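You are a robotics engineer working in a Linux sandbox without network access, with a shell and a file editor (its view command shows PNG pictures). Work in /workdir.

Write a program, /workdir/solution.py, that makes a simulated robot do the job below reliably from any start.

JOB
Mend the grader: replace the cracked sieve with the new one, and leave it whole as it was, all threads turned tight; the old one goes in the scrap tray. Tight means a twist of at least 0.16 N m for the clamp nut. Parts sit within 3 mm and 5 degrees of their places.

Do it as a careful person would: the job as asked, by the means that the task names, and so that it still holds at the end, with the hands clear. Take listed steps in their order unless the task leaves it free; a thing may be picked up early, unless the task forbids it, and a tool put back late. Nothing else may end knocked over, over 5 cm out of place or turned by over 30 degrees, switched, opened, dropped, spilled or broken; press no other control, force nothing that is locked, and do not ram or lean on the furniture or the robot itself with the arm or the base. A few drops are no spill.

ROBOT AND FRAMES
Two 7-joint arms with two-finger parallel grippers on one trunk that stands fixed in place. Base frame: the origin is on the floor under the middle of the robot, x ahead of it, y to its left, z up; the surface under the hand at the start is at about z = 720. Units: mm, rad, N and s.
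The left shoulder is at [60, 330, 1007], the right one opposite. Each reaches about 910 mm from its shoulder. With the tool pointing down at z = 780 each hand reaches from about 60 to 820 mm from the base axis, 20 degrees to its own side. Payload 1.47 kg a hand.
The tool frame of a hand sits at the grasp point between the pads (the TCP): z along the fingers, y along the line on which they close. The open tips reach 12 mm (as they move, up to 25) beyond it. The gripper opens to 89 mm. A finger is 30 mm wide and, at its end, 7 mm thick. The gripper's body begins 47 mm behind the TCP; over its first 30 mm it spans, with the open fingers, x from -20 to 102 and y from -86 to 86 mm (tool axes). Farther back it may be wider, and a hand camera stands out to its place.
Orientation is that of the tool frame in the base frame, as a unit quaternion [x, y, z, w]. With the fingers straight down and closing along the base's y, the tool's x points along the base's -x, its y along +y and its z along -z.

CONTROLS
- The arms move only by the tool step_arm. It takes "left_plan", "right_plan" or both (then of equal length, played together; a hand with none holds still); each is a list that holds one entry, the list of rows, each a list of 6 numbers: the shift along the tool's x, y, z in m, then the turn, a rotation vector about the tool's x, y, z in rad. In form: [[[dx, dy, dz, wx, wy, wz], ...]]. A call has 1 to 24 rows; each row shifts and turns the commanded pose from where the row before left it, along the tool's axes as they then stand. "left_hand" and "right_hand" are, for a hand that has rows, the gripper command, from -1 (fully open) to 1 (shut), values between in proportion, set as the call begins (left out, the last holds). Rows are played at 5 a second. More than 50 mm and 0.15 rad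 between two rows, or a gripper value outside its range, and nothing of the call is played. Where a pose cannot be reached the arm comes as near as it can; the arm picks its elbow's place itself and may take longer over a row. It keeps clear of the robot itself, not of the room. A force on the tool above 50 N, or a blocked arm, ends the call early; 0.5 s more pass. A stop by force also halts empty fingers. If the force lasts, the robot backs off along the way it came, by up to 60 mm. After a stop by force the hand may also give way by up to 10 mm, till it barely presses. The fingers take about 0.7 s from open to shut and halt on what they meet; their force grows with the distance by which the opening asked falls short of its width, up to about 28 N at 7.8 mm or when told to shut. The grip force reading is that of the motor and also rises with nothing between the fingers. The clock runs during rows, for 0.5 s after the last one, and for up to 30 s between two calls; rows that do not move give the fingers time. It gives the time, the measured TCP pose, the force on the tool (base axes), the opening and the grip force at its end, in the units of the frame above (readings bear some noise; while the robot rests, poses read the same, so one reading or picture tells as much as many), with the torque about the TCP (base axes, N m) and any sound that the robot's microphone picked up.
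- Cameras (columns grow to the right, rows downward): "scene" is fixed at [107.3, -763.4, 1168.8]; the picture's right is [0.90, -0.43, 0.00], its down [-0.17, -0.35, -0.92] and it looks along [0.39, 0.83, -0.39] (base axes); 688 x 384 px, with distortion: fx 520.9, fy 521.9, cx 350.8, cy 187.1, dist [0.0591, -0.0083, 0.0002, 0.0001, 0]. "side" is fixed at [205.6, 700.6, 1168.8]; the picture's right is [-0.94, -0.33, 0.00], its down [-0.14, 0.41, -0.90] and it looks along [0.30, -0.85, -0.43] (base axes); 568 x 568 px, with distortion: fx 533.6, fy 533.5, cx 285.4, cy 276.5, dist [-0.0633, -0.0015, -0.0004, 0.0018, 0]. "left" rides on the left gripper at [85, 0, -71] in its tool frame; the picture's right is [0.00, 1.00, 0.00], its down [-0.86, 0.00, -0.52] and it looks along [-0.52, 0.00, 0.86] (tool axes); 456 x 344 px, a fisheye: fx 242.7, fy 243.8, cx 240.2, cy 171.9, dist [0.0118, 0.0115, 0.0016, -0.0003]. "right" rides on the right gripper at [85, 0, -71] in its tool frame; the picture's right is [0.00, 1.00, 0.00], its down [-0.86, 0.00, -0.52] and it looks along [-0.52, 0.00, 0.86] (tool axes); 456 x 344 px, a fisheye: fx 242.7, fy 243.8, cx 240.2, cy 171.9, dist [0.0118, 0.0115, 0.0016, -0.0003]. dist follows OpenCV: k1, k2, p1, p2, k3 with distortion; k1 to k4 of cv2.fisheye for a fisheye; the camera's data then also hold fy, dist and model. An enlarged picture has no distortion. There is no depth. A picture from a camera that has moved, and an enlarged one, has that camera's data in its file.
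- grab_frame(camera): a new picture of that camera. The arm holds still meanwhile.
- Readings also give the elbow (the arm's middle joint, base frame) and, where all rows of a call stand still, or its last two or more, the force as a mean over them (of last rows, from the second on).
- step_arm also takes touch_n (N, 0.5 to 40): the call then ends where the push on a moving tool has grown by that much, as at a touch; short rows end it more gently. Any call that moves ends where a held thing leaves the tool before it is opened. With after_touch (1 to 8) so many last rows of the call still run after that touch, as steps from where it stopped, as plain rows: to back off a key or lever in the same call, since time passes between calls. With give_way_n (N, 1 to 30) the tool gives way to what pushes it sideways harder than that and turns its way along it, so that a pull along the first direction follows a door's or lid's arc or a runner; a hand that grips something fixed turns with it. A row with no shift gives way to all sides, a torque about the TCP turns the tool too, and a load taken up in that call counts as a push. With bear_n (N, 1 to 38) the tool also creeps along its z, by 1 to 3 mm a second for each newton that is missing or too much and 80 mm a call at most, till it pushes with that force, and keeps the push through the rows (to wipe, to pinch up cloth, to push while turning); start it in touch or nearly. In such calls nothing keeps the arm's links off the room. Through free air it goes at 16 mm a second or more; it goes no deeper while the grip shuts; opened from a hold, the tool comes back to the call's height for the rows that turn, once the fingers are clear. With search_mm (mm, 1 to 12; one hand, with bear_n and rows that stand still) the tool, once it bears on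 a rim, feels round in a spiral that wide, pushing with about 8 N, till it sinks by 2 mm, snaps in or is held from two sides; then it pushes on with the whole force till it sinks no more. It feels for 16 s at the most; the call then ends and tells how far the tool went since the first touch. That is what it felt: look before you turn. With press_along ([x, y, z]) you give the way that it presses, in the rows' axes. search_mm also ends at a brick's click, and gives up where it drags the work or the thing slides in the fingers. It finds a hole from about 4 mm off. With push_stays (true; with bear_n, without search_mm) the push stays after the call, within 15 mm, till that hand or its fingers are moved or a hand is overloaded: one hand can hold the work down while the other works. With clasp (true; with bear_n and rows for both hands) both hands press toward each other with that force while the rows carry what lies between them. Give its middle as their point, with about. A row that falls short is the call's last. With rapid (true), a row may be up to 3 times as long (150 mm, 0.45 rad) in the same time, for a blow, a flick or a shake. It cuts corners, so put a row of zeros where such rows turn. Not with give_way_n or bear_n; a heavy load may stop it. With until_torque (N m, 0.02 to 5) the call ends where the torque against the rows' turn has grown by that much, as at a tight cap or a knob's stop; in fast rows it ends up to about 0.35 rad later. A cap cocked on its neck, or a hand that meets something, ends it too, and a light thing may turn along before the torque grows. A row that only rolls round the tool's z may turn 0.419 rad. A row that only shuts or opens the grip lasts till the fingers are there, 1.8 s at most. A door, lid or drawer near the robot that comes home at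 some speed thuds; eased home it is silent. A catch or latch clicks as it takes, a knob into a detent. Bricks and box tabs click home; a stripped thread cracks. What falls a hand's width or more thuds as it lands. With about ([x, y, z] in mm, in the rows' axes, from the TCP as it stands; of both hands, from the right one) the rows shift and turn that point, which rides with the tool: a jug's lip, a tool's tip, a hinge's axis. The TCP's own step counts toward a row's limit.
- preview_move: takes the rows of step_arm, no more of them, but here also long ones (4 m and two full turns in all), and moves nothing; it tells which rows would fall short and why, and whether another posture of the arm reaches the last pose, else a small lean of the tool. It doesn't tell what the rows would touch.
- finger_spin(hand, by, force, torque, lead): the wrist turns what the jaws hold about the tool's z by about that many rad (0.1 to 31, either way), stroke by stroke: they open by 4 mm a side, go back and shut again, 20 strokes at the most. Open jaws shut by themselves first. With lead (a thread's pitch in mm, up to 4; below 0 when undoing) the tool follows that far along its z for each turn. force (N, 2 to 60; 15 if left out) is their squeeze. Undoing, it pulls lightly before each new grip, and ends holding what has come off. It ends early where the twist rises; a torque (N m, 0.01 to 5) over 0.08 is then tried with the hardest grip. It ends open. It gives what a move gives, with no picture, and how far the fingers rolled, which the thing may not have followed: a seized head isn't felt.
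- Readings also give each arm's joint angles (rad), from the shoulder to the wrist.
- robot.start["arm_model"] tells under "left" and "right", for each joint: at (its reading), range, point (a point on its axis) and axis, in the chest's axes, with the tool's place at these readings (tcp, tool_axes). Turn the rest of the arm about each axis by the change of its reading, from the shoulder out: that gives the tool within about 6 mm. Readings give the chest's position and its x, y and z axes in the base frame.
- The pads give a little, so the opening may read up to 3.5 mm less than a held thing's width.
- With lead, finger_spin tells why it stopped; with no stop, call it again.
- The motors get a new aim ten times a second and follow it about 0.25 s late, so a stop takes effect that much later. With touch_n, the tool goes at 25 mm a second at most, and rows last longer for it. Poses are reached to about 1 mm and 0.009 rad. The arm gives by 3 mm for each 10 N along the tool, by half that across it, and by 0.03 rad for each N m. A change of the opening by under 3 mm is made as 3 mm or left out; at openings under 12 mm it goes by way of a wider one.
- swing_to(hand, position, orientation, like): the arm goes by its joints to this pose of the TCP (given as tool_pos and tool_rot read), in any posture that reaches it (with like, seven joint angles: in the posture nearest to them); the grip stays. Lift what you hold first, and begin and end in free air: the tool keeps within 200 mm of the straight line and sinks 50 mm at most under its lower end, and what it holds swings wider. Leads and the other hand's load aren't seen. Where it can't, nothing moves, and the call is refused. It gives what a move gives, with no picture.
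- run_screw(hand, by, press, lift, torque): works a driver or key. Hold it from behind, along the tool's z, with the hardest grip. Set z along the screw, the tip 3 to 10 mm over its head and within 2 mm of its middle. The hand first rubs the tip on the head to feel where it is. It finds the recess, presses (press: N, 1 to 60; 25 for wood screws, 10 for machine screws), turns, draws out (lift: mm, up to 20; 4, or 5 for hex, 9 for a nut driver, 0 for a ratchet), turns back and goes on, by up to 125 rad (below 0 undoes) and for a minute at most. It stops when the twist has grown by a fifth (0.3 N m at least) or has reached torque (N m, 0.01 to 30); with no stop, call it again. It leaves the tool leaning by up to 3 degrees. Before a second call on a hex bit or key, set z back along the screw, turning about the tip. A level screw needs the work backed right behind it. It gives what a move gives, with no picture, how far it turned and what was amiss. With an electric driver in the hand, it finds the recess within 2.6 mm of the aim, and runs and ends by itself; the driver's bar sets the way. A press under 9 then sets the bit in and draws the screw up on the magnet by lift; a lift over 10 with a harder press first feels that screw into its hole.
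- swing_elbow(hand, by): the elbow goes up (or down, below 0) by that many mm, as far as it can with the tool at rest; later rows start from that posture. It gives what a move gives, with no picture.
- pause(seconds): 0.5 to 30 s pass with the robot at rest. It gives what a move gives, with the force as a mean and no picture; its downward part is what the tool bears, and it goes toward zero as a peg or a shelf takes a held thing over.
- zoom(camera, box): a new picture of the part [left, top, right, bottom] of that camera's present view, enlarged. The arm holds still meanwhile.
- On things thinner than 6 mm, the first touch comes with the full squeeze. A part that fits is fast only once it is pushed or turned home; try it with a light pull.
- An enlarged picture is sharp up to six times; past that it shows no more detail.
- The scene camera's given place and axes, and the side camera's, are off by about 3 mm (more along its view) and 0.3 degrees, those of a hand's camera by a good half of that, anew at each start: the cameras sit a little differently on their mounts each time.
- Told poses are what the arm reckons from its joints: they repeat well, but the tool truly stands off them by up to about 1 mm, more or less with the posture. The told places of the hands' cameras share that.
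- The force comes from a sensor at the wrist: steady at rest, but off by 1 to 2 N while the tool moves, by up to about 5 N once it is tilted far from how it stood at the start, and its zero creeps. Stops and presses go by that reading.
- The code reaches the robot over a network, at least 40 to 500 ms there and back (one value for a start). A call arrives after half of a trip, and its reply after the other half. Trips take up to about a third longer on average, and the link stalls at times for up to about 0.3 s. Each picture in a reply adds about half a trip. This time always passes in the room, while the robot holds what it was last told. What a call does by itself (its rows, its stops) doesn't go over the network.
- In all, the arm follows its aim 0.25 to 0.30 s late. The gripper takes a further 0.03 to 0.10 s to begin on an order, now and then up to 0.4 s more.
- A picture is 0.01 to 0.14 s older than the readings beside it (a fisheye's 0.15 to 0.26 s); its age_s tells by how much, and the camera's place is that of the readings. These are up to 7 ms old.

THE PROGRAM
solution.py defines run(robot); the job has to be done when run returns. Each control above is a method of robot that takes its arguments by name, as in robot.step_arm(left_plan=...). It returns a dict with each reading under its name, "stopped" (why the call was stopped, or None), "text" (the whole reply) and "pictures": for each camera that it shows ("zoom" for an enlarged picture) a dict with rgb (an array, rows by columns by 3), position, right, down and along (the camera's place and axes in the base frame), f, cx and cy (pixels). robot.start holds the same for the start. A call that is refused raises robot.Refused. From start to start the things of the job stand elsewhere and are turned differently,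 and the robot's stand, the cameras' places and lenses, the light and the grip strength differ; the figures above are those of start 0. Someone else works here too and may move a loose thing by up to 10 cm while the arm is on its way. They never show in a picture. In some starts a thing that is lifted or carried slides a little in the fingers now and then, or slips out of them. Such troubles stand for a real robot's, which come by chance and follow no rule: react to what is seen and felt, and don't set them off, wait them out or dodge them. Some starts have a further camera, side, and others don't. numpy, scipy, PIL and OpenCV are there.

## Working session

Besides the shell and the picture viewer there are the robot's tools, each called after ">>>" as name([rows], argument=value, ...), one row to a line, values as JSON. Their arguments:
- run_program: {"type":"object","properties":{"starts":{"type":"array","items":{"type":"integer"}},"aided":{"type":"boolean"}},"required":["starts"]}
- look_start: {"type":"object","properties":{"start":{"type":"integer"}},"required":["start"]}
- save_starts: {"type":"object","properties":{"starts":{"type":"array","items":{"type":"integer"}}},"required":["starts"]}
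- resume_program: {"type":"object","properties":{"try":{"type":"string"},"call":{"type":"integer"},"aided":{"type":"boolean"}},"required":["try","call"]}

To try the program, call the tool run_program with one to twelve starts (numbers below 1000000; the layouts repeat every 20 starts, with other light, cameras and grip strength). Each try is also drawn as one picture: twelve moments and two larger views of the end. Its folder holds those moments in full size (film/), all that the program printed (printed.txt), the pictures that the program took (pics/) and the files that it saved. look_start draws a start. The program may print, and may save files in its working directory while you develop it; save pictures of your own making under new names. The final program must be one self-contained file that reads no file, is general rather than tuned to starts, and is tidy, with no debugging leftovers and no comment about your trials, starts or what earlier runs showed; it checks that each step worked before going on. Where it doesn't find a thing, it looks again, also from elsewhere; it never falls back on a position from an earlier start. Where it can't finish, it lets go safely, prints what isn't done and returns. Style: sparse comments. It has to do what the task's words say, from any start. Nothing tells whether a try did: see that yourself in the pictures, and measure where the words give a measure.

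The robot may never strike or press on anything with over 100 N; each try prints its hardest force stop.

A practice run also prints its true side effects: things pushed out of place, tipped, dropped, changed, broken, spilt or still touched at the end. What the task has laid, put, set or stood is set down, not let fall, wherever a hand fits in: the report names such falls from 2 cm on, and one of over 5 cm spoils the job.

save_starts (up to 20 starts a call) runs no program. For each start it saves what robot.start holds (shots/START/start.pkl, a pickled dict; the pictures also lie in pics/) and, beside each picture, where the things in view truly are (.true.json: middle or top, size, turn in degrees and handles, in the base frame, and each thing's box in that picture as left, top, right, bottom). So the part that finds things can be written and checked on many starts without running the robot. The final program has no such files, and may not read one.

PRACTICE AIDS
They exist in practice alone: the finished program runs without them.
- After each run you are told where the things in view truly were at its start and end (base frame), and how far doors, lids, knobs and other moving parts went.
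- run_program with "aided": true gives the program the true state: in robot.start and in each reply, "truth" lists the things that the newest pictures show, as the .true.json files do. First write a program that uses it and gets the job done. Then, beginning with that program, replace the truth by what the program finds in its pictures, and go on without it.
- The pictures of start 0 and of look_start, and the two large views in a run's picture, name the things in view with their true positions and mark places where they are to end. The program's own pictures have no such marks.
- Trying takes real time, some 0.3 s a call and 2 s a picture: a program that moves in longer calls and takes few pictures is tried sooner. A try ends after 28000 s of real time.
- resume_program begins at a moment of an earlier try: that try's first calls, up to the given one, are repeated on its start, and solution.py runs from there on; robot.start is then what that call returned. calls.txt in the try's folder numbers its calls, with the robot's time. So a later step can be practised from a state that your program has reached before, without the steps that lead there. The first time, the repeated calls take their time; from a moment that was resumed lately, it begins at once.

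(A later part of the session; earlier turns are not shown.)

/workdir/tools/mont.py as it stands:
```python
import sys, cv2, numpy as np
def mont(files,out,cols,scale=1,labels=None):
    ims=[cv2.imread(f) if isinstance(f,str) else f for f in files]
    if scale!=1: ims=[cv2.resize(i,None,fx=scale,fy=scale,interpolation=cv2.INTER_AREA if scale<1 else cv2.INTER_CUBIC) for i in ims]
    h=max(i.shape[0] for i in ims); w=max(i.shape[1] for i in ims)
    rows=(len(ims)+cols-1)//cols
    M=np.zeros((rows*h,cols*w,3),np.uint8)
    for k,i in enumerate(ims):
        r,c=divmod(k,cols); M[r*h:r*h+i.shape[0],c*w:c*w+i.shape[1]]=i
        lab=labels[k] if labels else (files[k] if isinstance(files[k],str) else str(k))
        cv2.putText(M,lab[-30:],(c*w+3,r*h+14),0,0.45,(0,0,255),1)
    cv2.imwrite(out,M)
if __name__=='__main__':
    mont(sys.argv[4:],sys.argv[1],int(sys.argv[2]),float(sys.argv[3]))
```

View /workdir/runs/017_start1/film.png

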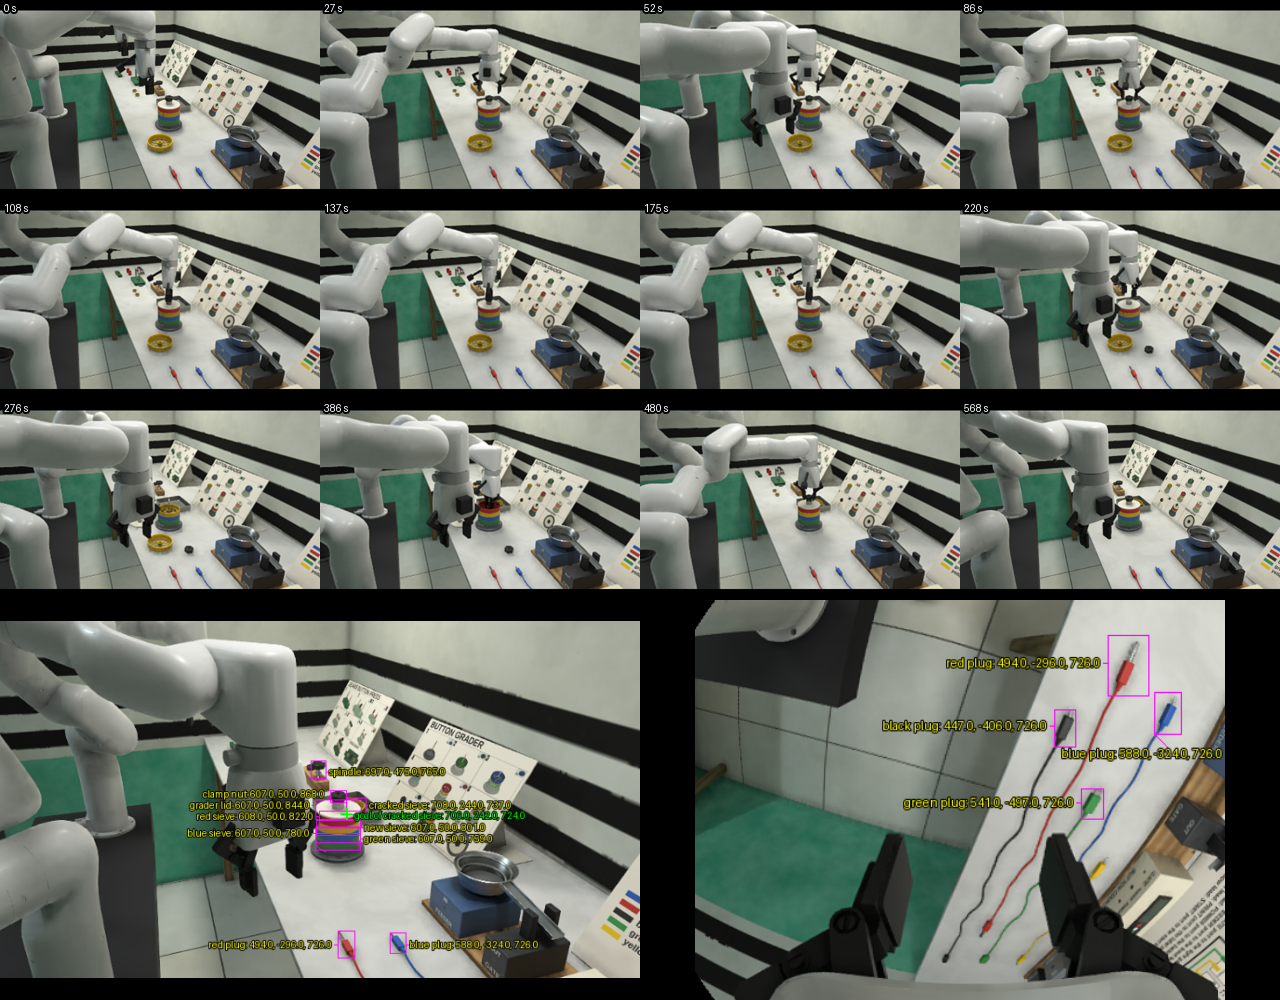

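```bash
cd /workdir; ls runs/017_start1; grep -v "^   #" runs/017_start1/printed.txt | cut -c1-230
```

```text
calls.txt
film
film.png
pics
printed.txt
solution.py
 #0 find_grader [608.67  51.33] 2.44
== #6 t11.6 find ['scrap tray']
 #6 seek TRAY span 450 -> [707.67 240.33 720.00 | 0.0 0.0 0.0] score 0.99
== #6 t11.6 find ['new sieve']
 #6 seek YELLOW span 450 -> [506.67 -107.67 720.00 | 0.0 0.0 0.0] score 0.99
== #6 t11.6 calibrate ['right']
 #15 seek NUT span 30 -> [606.67 51.33 859.00 | 0.0 0.0 0.0] score 0.95
 #15 seek NUT span 30 -> [608.67 51.33 859.00 | 0.0 0.0 0.0] score 0.90
 #15 seek NUT span 30 -> [608.67 53.33 859.00 | 0.0 0.0 0.0] score 0.88
 #15 fit_mount fix [-0.73 -1.27 -1.36] [ 0.62 -0.09  0.24] ['[606.89 50.42 717.90 | 0.0 0.0 0.4]', '[606.92 50.44 827.85 | 0.0 0.0 -0.1]', '[606.89 50.42 856.83 | 0.0 0.0 0.1]'] share 0.74
 #20 fit_mount fix [-0.74 -0.84 -2.05] [ 0.65 -0.07  0.25] ['[606.89 50.42 718.73 | 0.0 0.0 0.5]', '[606.92 50.45 828.68 | 0.0 0.0 -0.1]', '[606.89 50.42 857.65 | 0.0 0.0 0.1]'] share 0.72
== #20 t40.9 calibrate ['left']
 #31 seek NUT span 30 -> [606.89 48.42 857.70 | 0.0 0.0 0.0] score 0.94
 #31 seek NUT span 30 -> [608.89 52.42 857.70 | 0.0 0.0 0.0] score 1.00
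 #31 seek NUT span 30 -> [610.89 50.42 857.70 | 0.0 0.0 0.0] score 0.97
 #31 fit_mount fix [ 0.75 -1.03  1.77] [-0.25 -0.38 -0.54] ['[607.99 49.82 718.72 | 0.0 0.0 0.2]', '[608.04 49.87 828.64 | 0.0 0.0 -0.0]', '[607.99 49.81 857.80 | 0.0 0.0 -0.1]'] share 0.84
== #31 t64.8 take ['right', 'clamp nut', False]
 #36 fit BASE [607.99 49.82 718.72 | 0.0 0.0 0.0] -> [607.14 50.35 718.72 | -0.0 -0.0 -0.0] share 0.91
 #36 seek NUT span 2 -> [607.14 52.35 857.72 | 0.0 0.0 0.0] score 0.92
 #36 fit NUT [607.14 50.35 857.72 | 0.0 0.0 0.0] -> [607.04 50.32 857.39 | 0.0 0.0 0.2] share 0.95
 #40 fit BASE [607.14 50.35 718.72 | 0.0 0.0 0.0] -> [606.97 50.52 718.72 | -0.0 -0.0 -0.0] share 0.91
 #40 seek NUT span 2 -> [606.97 52.52 857.72 | 0.0 0.0 0.0] score 0.91
 #40 fit NUT [606.97 50.52 857.72 | 0.0 0.0 0.0] -> [607.08 50.65 857.39 | 0.0 0.0 -0.1] share 0.88
== #41 t81.8 unscrew ['right']
 #100 seek NUT span 2 -> [606.97 52.52 875.50 | 0.0 0.0 0.0] score 0.41
== #102 t194.4 park ['right', 'clamp nut']
 #105 fit NUT [608.60 -194.85 763.30 | 0.0 -0.0 -3.6] -> [609.49 -195.28 757.38 | 0.4 0.4 -14.1] share 0.99
== #110 t208.4 take ['left', 'lid', False]
 #116 fit BASE [606.97 50.52 718.72 | 0.0 0.0 0.0] -> [608.18 49.71 718.72 | 0.0 -0.0 -0.0] share 0.91
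 #116 fit LID [608.18 49.71 828.72 | 0.0 0.0 0.0] -> [607.87 50.13 828.87 | 0.1 0.1 0.0] share 0.83
 #120 fit BASE [608.18 49.71 718.72 | 0.0 0.0 0.0] -> [608.24 49.70 718.72 | -0.0 -0.0 -0.0] share 1.00
 #120 fit LID [608.24 49.70 828.72 | 0.1 0.1 0.0] -> [607.98 50.13 829.04 | 0.2 -0.0 0.0] share 0.72
== #123 t231.4 park ['left', 'lid']
 #127 fit LID [476.72 117.64 764.04 | 0.1 -0.2 -21.8] -> [477.63 116.27 764.19 | 0.8 0.4 -21.8] share 0.73
== #132 t246.7 take ['left', 'red sieve', False]
 #136 fit BASE [608.24 49.70 718.72 | 0.0 0.0 0.0] -> [608.05 49.69 718.72 | -0.0 -0.0 0.0] share 0.93
 #136 fit RED [608.05 49.69 807.72 | 0.0 0.0 0.0] -> [607.49 49.53 807.92 | 0.3 -0.1 -0.0] share 0.91
 #136 hole_yaw 16.0 match 0.76
 #140 fit BASE [608.05 49.69 718.72 | 0.0 0.0 0.0] -> [608.23 49.79 718.72 | 0.0 -0.0 -0.0] share 1.00
 #140 fit RED [608.23 49.79 807.72 | 0.3 -0.1 16.0] -> [607.67 49.66 808.03 | 0.3 -0.1 16.0] share 0.92
 #140 hole_yaw 16.0 match 0.71
== #143 t265.3 park ['left', 'red sieve']
 #147 fit RED [539.08 233.86 763.33 | 0.1 -0.1 32.0] -> [539.84 233.10 763.73 | 0.0 -0.4 32.0] share 0.97
 #147 hole_yaw 34.0 match 0.91
== #152 t281.1 take ['left', 'cracked sieve', False]
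 #157 fit BASE [608.23 49.79 718.72 | 0.0 0.0 0.0] -> [608.27 49.65 718.72 | -0.0 -0.0 0.0] share 0.91
 #157 fit YELLOW [608.27 49.65 786.72 | 0.0 0.0 0.0] -> [608.09 49.83 786.95 | 0.3 -0.0 0.0] share 0.97
 #157 hole_yaw -89.0 match 0.70
 #162 fit BASE [608.27 49.65 718.72 | 0.0 0.0 0.0] -> [608.01 49.63 718.72 | -0.0 0.0 0.0] share 1.00
 #162 fit YELLOW [608.01 49.63 786.72 | 0.3 -0.0 -89.0] -> [607.93 49.84 787.12 | 0.4 -0.2 -89.0] share 0.93
 #162 hole_yaw -90.0 match 0.60
== #165 t303.6 scrap ['left', 'cracked sieve']
 #168 seek TRAY span 130 -> [709.67 244.33 718.72 | 0.0 0.0 4.8] score 0.94
 #170 fit YELLOW [709.35 243.87 768.02 | -0.3 0.1 -79.2] -> [710.15 243.08 768.31 | -0.5 -0.2 -79.2] share 0.99
 #170 hole_yaw -78.2 match 0.72
 #170 fit TRAY [709.67 244.33 718.72 | 0.0 0.0 4.8] -> [708.65 243.87 718.72 | -0.0 -0.0 2.6] share 0.78
== #175 t319.9 take ['left', 'new sieve', True]
 #180 seek YELLOW span 14 -> [506.67 -109.67 720.00 | 0.0 0.0 0.0] score 0.97
 #180 fit YELLOW [506.67 -109.67 720.00 | 0.0 0.0 0.0] -> [506.59 -110.67 719.10 | 0.1 -0.0 0.0] share 0.95
 #180 hole_yaw -163.0 match 0.87
 #184 seek YELLOW span 14 -> [508.59 -110.67 719.10 | 0.0 0.0 0.0] score 1.00
 #184 fit YELLOW [508.59 -110.67 719.10 | 0.1 -0.0 -163.0] -> [506.73 -111.21 719.44 | 0.1 -0.3 -163.0] share 0.97
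 #184 hole_yaw -163.0 match 0.84
== #185 t334.9 mount ['left', 'new sieve']
 #188 fit YELLOW [608.06 49.31 882.54 | 0.0 -0.0 -89.2] -> [608.62 48.08 882.00 | 0.3 -0.3 -89.2] share 0.98
 #188 hole_yaw -89.2 match 0.76
 #188 fit BASE [608.01 49.63 718.72 | 0.0 0.0 0.0] -> [608.02 49.67 718.72 | 0.0 -0.0 0.0] share 1.00
== #190 t346.2 seat ['left', 'new sieve']
 #195 fit BASE [608.02 49.67 718.72 | 0.0 0.0 0.0] -> [608.07 49.83 718.72 | 0.0 -0.0 0.0] share 1.00
 #195 fit YELLOW [608.07 49.83 786.72 | 0.0 0.0 -89.3] -> [607.94 49.82 786.88 | 0.4 -0.1 -89.3] share 0.98
 #195 hole_yaw -88.3 match 0.76
== #195 t353.8 take ['left', 'red sieve', True]
 #200 seek RED span 14 -> [541.57 235.94 718.72 | 0.0 0.0 0.0] score 0.99
 #200 fit RED [541.57 235.94 718.72 | 0.0 0.0 34.0] -> [541.86 236.06 719.36 | -2.7 3.1 34.0] share 0.57
 #200 hole_yaw 34.0 match 0.72
 #204 seek RED span 14 -> [539.86 234.06 719.36 | 0.0 0.0 0.0] score 0.97
 #204 fit RED [539.86 234.06 719.36 | -2.7 3.1 34.0] -> [541.50 235.55 720.08 | -2.6 2.5 34.0] share 0.54
 #204 hole_yaw 34.0 match 0.73
== #205 t368.1 mount ['left', 'red sieve']
 #208 fit RED [608.07 50.36 881.58 | -0.0 -0.0 16.4] -> [606.19 48.86 880.91 | 1.9 -3.3 16.4] share 0.88
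 #208 hole_yaw 16.4 match 0.86
 #208 fit BASE [608.07 49.83 718.72 | 0.0 0.0 0.0] -> [608.11 49.61 718.72 | -0.0 -0.0 -0.0] share 1.00
 #210 fit RED [608.54 49.37 882.67 | -0.1 -0.1 16.0] -> [608.23 49.40 882.55 | -0.2 -0.2 16.0] share 0.93
 #210 hole_yaw 16.0 match 0.88
 #210 fit BASE [608.11 49.61 718.72 | 0.0 0.0 0.0] -> [607.80 49.35 718.72 | -0.0 0.0 0.0] share 1.00
== #212 t380.5 seat ['left', 'red sieve']
 #217 fit BASE [607.80 49.35 718.72 | 0.0 0.0 0.0] -> [608.07 49.60 718.72 | -0.0 -0.0 -0.0] share 1.00
 #217 fit RED [608.07 49.60 807.72 | 0.0 0.0 15.9] -> [608.23 48.90 807.70 | 0.3 -0.1 15.9] share 0.82
 #217 hole_yaw 16.9 match 0.77
== #217 t388.5 take ['left', 'lid', True]
 #222 seek LID span 14 -> [477.18 119.32 718.72 | 0.0 0.0 0.0] score 0.98
 #222 fit LID [477.18 119.32 718.72 | 0.0 0.0 -21.8] -> [476.27 118.05 719.25 | -0.0 0.3 -21.8] share 0.97
 #226 seek LID span 14 -> [478.27 118.05 719.25 | 0.0 0.0 0.0] score 0.92
 #226 fit LID [478.27 118.05 719.25 | -0.0 0.3 -21.8] -> [476.15 118.11 719.71 | -0.1 0.3 -21.8] share 0.92
== #227 t401.6 mount ['left', 'lid']
 #230 fit LID [608.29 49.69 882.81 | -0.2 -0.1 -0.2] -> [608.95 49.49 881.13 | 0.7 -1.0 -0.2] share 0.65
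 #230 fit BASE [608.07 49.60 718.72 | 0.0 0.0 0.0] -> [607.79 49.86 718.72 | -0.0 -0.0 0.0] share 0.99
== #232 t411.6 seat ['left', 'lid']
 #237 fit BASE [607.79 49.86 718.72 | 0.0 0.0 0.0] -> [608.16 49.64 718.72 | -0.0 -0.0 -0.0] share 0.97
 #237 fit LID [608.16 49.64 828.72 | 0.0 0.0 0.1] -> [608.03 49.05 828.73 | 0.1 0.1 0.1] share 0.81
== #237 t418.5 take ['right', 'clamp nut', True]
 #243 seek NUT span 14 -> [608.80 -192.08 718.72 | 0.0 0.0 51.6] score 0.92
 #243 seek NUT span 2 -> [606.80 -192.08 718.72 | 0.0 0.0 51.6] score 0.92
 #243 fit NUT [608.80 -192.08 718.72 | 0.0 0.0 51.6] -> [607.88 -193.77 718.66 | -0.0 -0.0 46.4] share 0.83
 #247 seek NUT span 14 -> [607.88 -193.77 718.66 | 0.0 0.0 51.6] score 0.84
 #247 seek NUT span 2 -> [605.88 -193.77 718.66 | 0.0 0.0 51.6] score 0.84
 #247 fit NUT [607.88 -193.77 718.66 | 0.0 0.0 51.6] -> [608.49 -194.40 718.63 | -0.0 -0.0 46.1] share 0.65
== #248 t437.2 mount ['right', 'clamp nut']
 #251 fit NUT [608.47 49.72 882.43 | 0.1 -0.1 66.5] -> [608.85 50.87 882.16 | 0.2 0.2 66.1] share 0.97
 #251 fit BASE [608.16 49.64 718.72 | 0.0 0.0 0.0] -> [607.08 50.26 718.72 | 0.0 -0.0 -0.0] share 0.90
== #253 t446.9 screw_on ['right']
Clamp nut: twist -0.07 N m
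== #306 t563.2 inspect []
The grader is mended.
```

```bash
cd /workdir && sed -n '/calibrate ..right/,/park ..right/p' runs/017_start1/printed.txt | grep -v "fit\|seek" | cut -c1-200 | sed "s/'right_hand': //" | awk 'NR<22 || (NR>42)' ; ls runs/017_start1/pics | grep png | tr '\n' ' '
```

```text
== #6 t11.6 calibrate ['right']
   #7 t18.1 r 24r {} p[579.4, 5.8, 938.8] F[-0.4, -0.3, 0.1] T0.0 o88.8 j0.145  
   #8 t20.9 r 11r {} p[608.4, 50.8, 913.6] F[-0.1, 0.0, 0.1] T0.01 o88.8 j1.368  
   #9 truth [('new', 506, -111, 720, -163, 0), ('red', 607, 50, 809, -90, 0), ('lid', 607, 50, 830, -90, 0), ('clamp nut', 607, 50, 859, -90, 0), ('cracked', 607, 50, 788, -90, 0), ('base', 607, 50, 7
   #10 t22.2 r 3r {} p[608.2, 51.4, 924.7] F[-0.2, -0.3, 0.1] T0.0 o88.8 j1.377  
   #11 t26.6 r 19r {} p[608.1, 51.2, 914.5] F[0.2, -0.1, 0.2] T0.0 o88.8 j-0.677  
   #12 truth [('new', 506, -111, 720, -163, 0), ('red', 607, 50, 809, -90, 0), ('lid', 607, 50, 830, -90, 0), ('clamp nut', 607, 50, 859, -90, 0), ('cracked', 607, 50, 788, -90, 0), ('base', 607, 50, 
   #13 t27.9 r 3r {} p[608.8, 51.0, 925.2] F[-0.1, -0.1, -0.1] T0.0 o88.8 j-0.667  
   #14 t32.1 r 18r {} p[608.2, 51.0, 914.9] F[0.2, -0.3, 0.7] T0.02 o88.8 j-2.506  
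   #15 truth [('new', 506, -111, 720, -163, 0), ('red', 607, 50, 809, -90, 0), ('lid', 607, 50, 830, -90, 0), ('clamp nut', 607, 50, 859, -90, 0), ('cracked', 607, 50, 788, -90, 0), ('base', 607, 50, 
   #16 t34.2 r 3r {} p[607.2, 50.5, 909.6] F[0.5, -0.3, 0.3] T0.01 o88.8 j-2.51  
   #17 t35.6 r 1r {1.0} p[607.2, 50.5, 909.5] F[0.3, -0.2, 0.4] T0.01 o0.0 j-2.51  
   #18 t37.9 r 14r {'touch_n': 2} p[607.0, 50.5, 902.7] F[-0.4, 0.0, 1.0] T-0.01 o0.0 j-2.512 STOP 
   #19 t39.5 r 5r {} p[607.2, 50.2, 917.3] F[0.0, 0.2, -0.3] T0.01 o0.0 j-2.503  
   #20 t40.9 r 1r {-1.0} p[607.2, 50.2, 917.2] F[-0.2, 0.0, -0.2] T0.0 o88.8 j-2.503  
== #20 t40.9 calibrate ['left']
   #21 t42.9 r 3r {} p[607.3, 50.3, 923.3] F[0.4, -0.1, -0.5] T0.01 o88.8 j-2.498  
   #22 t47.0 r 17r {} p[328.6, -429.8, 999.0] F[-0.1, 0.0, -0.4] T0.0 o88.8 j-1.566  
   #23 t52.4 l 24r {} p[600.4, 58.1, 914.4] F[0.1, -0.1, 0.7] T0.0 o88.8 j1.726  
   #24 t53.6 l 3r {} p[605.8, 49.7, 913.1] F[0.1, 0.1, 0.1] T0.01 o88.8 j1.796  
   #25 truth [('new', 506, -111, 720, -163, 0), ('red', 607, 50, 809, -90, 0), ('lid', 607, 50, 830, -90, 0), ('clamp nut', 607, 50, 859, -90, 0), ('cracked', 607, 50, 788, -90, 0), ('base', 607, 50, 
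   #45 t89.1 r 1r {1.0} p[607.2, 50.5, 885.0] F[0.2, 0.2, 2.4] T0.0 o40.0 j2.285  
   #46 t91.7 r 10r {'bear_n': 8} p[606.8, 50.5, 885.2] F[-4.4, -1.4, 8.4] T-0.03 o40.0 j1.415  
   #47 t92.9 r 3r {} p[606.8, 50.5, 885.2] F[-3.7, -1.2, 7.0] T-0.03 o40.0 j1.415  
   #48 t95.7 r 10r {} p[607.2, 49.7, 885.9] F[-4.0, -3.1, 7.5] T-0.03 o40.0 j-2.337  
   #49 t97.1 r 1r {-0.21621621621621623} p[607.2, 49.7, 885.9] F[0.1, 0.1, 0.4] T0.01 o54.0 j-2.337  
   #50 t100.1 r 12r {} p[607.3, 50.3, 882.1] F[-0.1, 0.8, -0.3] T0.01 o54.0 j2.278  
   #51 t101.3 r 3r {} p[607.2, 50.3, 882.0] F[0.2, 0.5, -0.2] T0.02 o54.0 j2.276  
   #52 t102.5 r 3r {} p[607.2, 50.6, 886.3] F[0.3, 0.1, 0.2] T0.0 o54.0 j2.288  
   #53 t104.2 r 1r {1.0} p[607.3, 50.5, 886.4] F[0.1, -0.1, 0.1] T0.0 o39.6 j2.288  
   #54 t107.2 r 12r {} p[607.4, 49.7, 887.2] F[1.2, -2.0, 0.5] T-0.02 o39.6 j-2.339  
   #55 t108.2 r 1r {-0.21621621621621623} p[606.9, 51.0, 887.4] F[-0.1, -0.2, -0.2] T0.01 o53.6 j-2.339  
   #56 t111.2 r 12r {} p[607.4, 51.2, 887.3] F[0.3, 0.0, 0.2] T0.01 o53.6 j2.276  
   #57 t112.4 r 3r {} p[606.5, 51.1, 887.7] F[0.3, 0.1, 0.3] T0.01 o53.6 j2.272  
   #58 t114.1 r 1r {1.0} p[607.3, 50.6, 887.9] F[3.7, 0.6, 0.1] T0.02 o39.2 j2.272  
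   #59 t117.2 r 12r {} p[607.5, 49.8, 888.6] F[0.0, -2.7, 0.8] T-0.02 o39.2 j-2.361  
   #60 t118.2 r 1r {-0.21621621621621623} p[606.8, 51.0, 888.7] F[0.1, 0.3, 0.2] T0.01 o54.4 j-2.353  
   #61 t121.6 r 13r {} p[606.7, 50.5, 888.6] F[-0.1, 0.3, 0.1] T0.01 o54.4 j2.281  
   #62 t122.8 r 3r {} p[606.6, 50.8, 888.6] F[0.0, 0.3, 0.1] T0.01 o54.4 j2.279  
   #63 t124.0 r 1r {1.0} p[607.2, 50.4, 888.7] F[0.2, 0.3, 0.1] T0.01 o38.9 j2.279  
   #64 t127.1 r 12r {} p[607.3, 50.0, 889.7] F[2.4, -2.0, 1.2] T-0.03 o38.9 j-2.36  
   #65 t128.1 r 1r {-0.21621621621621623} p[606.7, 51.0, 889.5] F[0.4, 0.2, 0.3] T0.01 o54.0 j-2.358  
   #66 t131.4 r 13r {} p[606.9, 50.9, 890.0] F[0.5, 0.0, 0.4] T0.01 o54.0 j2.285  
   #67 t132.6 r 3r {} p[606.9, 50.8, 889.9] F[0.4, 0.1, 0.2] T0.01 o54.0 j2.283  
   #68 t133.6 r 1r {1.0} p[607.2, 50.6, 890.0] F[0.6, 0.0, 0.4] T0.02 o39.2 j2.283  
   #69 t136.6 r 12r {} p[607.6, 49.4, 891.1] F[1.1, -2.3, 1.1] T-0.02 o39.2 j-2.347  
   #70 t137.6 r 1r {-0.21621621621621623} p[606.8, 51.0, 890.8] F[0.1, 0.1, 0.2] T0.01 o54.4 j-2.346  
   #71 t140.6 r 12r {} p[606.6, 51.3, 890.5] F[-0.3, -0.3, 0.7] T0.01 o54.4 j2.281  
   #72 t141.8 r 3r {} p[606.9, 50.8, 890.8] F[0.0, -0.2, 0.2] T0.01 o54.4 j2.278  
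   #73 t143.0 r 1r {1.0} p[607.2, 50.3, 890.6] F[2.4, 0.6, 0.3] T-0.01 o39.6 j2.271  
   #74 t146.2 r 12r {} p[607.6, 49.4, 891.5] F[0.3, -3.0, 0.0] T-0.02 o39.6 j-2.363  
   #75 t147.2 r 1r {-0.21621621621621623} p[607.3, 50.3, 892.1] F[0.2, 0.3, 0.3] T0.01 o53.6 j-2.363  
   #76 t150.3 r 13r {} p[607.0, 50.6, 891.8] F[0.3, -0.3, 0.7] T0.01 o53.6 j2.297  
   #77 t151.5 r 3r {} p[607.3, 50.0, 891.8] F[0.2, -0.4, 0.1] T0.02 o53.6 j2.292  
   #78 t152.5 r 1r {1.0} p[607.4, 50.0, 891.9] F[0.6, -0.4, 0.1] T0.02 o40.0 j2.292  
   #79 t155.5 r 12r {} p[607.5, 49.8, 892.8] F[0.3, -0.8, -0.5] T0.0 o40.0 j-2.349  
   #80 t156.5 r 1r {-0.21621621621621623} p[607.4, 50.1, 893.0] F[0.5, -0.1, -0.3] T0.01 o54.0 j-2.349  
   #81 t159.6 r 12r {} p[607.7, 49.7, 893.2] F[0.7, -0.1, 0.2] T0.01 o54.0 j2.29  
   #82 t160.8 r 3r {} p[607.0, 50.0, 893.8] F[0.4, 0.3, 0.1] T0.01 o54.0 j2.286  
   #83 t162.3 r 1r {1.0} p[607.5, 50.5, 894.2] F[2.6, 2.3, 1.4] T-0.02 o39.6 j2.288  
   #84 t165.3 r 12r {} p[607.8, 49.7, 895.3] F[2.1, -1.2, 1.8] T0.01 o39.6 j-2.353  
   #85 t166.3 r 1r {-0.21621621621621623} p[607.0, 50.3, 894.5] F[0.5, -0.2, 0.5] T0.02 o53.6 j-2.351  
   #86 t169.7 r 13r {} p[606.9, 50.6, 894.8] F[0.1, -0.2, -0.1] T0.0 o53.6 j2.288  
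   #87 t170.9 r 3r {} p[607.0, 50.5, 894.9] F[0.3, -0.1, -0.1] T0.01 o53.6 j2.29  
   #88 t172.1 r 1r {1.0} p[607.2, 50.4, 895.0] F[0.8, -0.4, 0.1] T0.0 o38.9 j2.29  
   #89 t175.1 r 12r {} p[607.6, 49.9, 895.5] F[0.7, -2.7, -0.1] T0.01 o38.9 j-2.356  
   #90 t176.1 r 1r {-0.21621621621621623} p[607.2, 50.8, 895.7] F[0.5, -0.3, 0.0] T0.02 o54.0 j-2.347  
   #91 t179.1 r 12r {} p[607.1, 50.3, 895.5] F[-0.2, 0.6, 0.3] T0.01 o54.0 j2.288  
   #92 t180.2 r 3r {} p[607.1, 50.3, 895.6] F[-0.3, 0.5, 0.2] T0.01 o54.0 j2.285  
   #93 t181.8 r 1r {1.0} p[607.1, 50.3, 895.6] F[0.1, 0.5, 0.2] T0.0 o38.9 j2.285  
   #94 t184.8 r 12r {} p[607.4, 50.2, 897.0] F[0.0, -1.3, -0.2] T0.01 o38.9 j-2.36  
   #95 t185.8 r 1r {-0.21621621621621623} p[607.3, 50.9, 897.2] F[-0.1, -0.1, 0.3] T0.02 o54.0 j-2.358  
   #96 t186.6 r 1r {} p[607.2, 50.9, 897.0] F[0.0, -0.4, 0.2] T0.01 o54.0 j-2.204  
   #97 t187.8 r 3r {} p[607.4, 50.6, 897.0] F[-0.1, -0.4, 0.0] T0.01 o54.0 j-2.206  
   #98 t189.5 r 1r {1.0} p[607.2, 50.4, 897.0] F[0.2, -0.5, 0.0] T0.01 o39.6 j-2.204  
   #99 t191.5 r 7r {'touch_n': 3} p[607.0, 50.4, 902.0] F[0.2, -0.1, -0.4] T0.0 o39.6 j-2.201  
   #100 truth [('new', 506, -111, 720, -163, 0), ('red', 607, 50, 809, -90, 0), ('lid', 607, 50, 830, -90, 0), ('clamp nut', 607, 50, 871, 140, 0), ('cracked', 607, 50, 788, -90, 0), ('base', 607, 50,
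   #101 t193.2 r 5r {'touch_n': 5} p[607.1, 50.5, 909.3] F[0.5, -0.5, -0.4] T0.01 o39.6 j-2.196  
   #102 t194.4 r 3r {'touch_n': 6} p[606.9, 50.6, 920.7] F[0.3, -0.1, -0.5] T0.0 o39.6 j-2.189  
== #102 t194.4 park ['right', 'clamp nut']
000_left.png 000_right.png 000_scene.png 000_side.png 004_left.png 008_right.png 012_zoom.png 016_zoom.png 020_zoom.png 033_zoom.png 037_zoom.png 041_zoom.png 048_zoom.png 053_zoom.png 127_zoom.png 133_zoom.png 146_zoom.png 150_zoom.png 158_zoom.png 168_zoom.png 172_zoom.png 180_zoom.png 191_zoom.png 197_zoom.png 203_left.png 206_zoom.png 217_zoom.png 221_zoom.png 225_zoom.png 233_zoom.png 238_zoom.png 243_zoom.png 247_zoom.png 249_zoom.png 257_zoom.png 262_zoom.png 266_zoom.png 271_zoom.png 278_zoom.png 285_zoom.png 289_zoom.png 293_zoom.png 
```

```bash
cd /workdir && python tools/mont.py view/a.png 6 0.68 $(ls runs/017_start1/pics/*.png | tail -n +3 | head -42)
```

```text
(no output)
```

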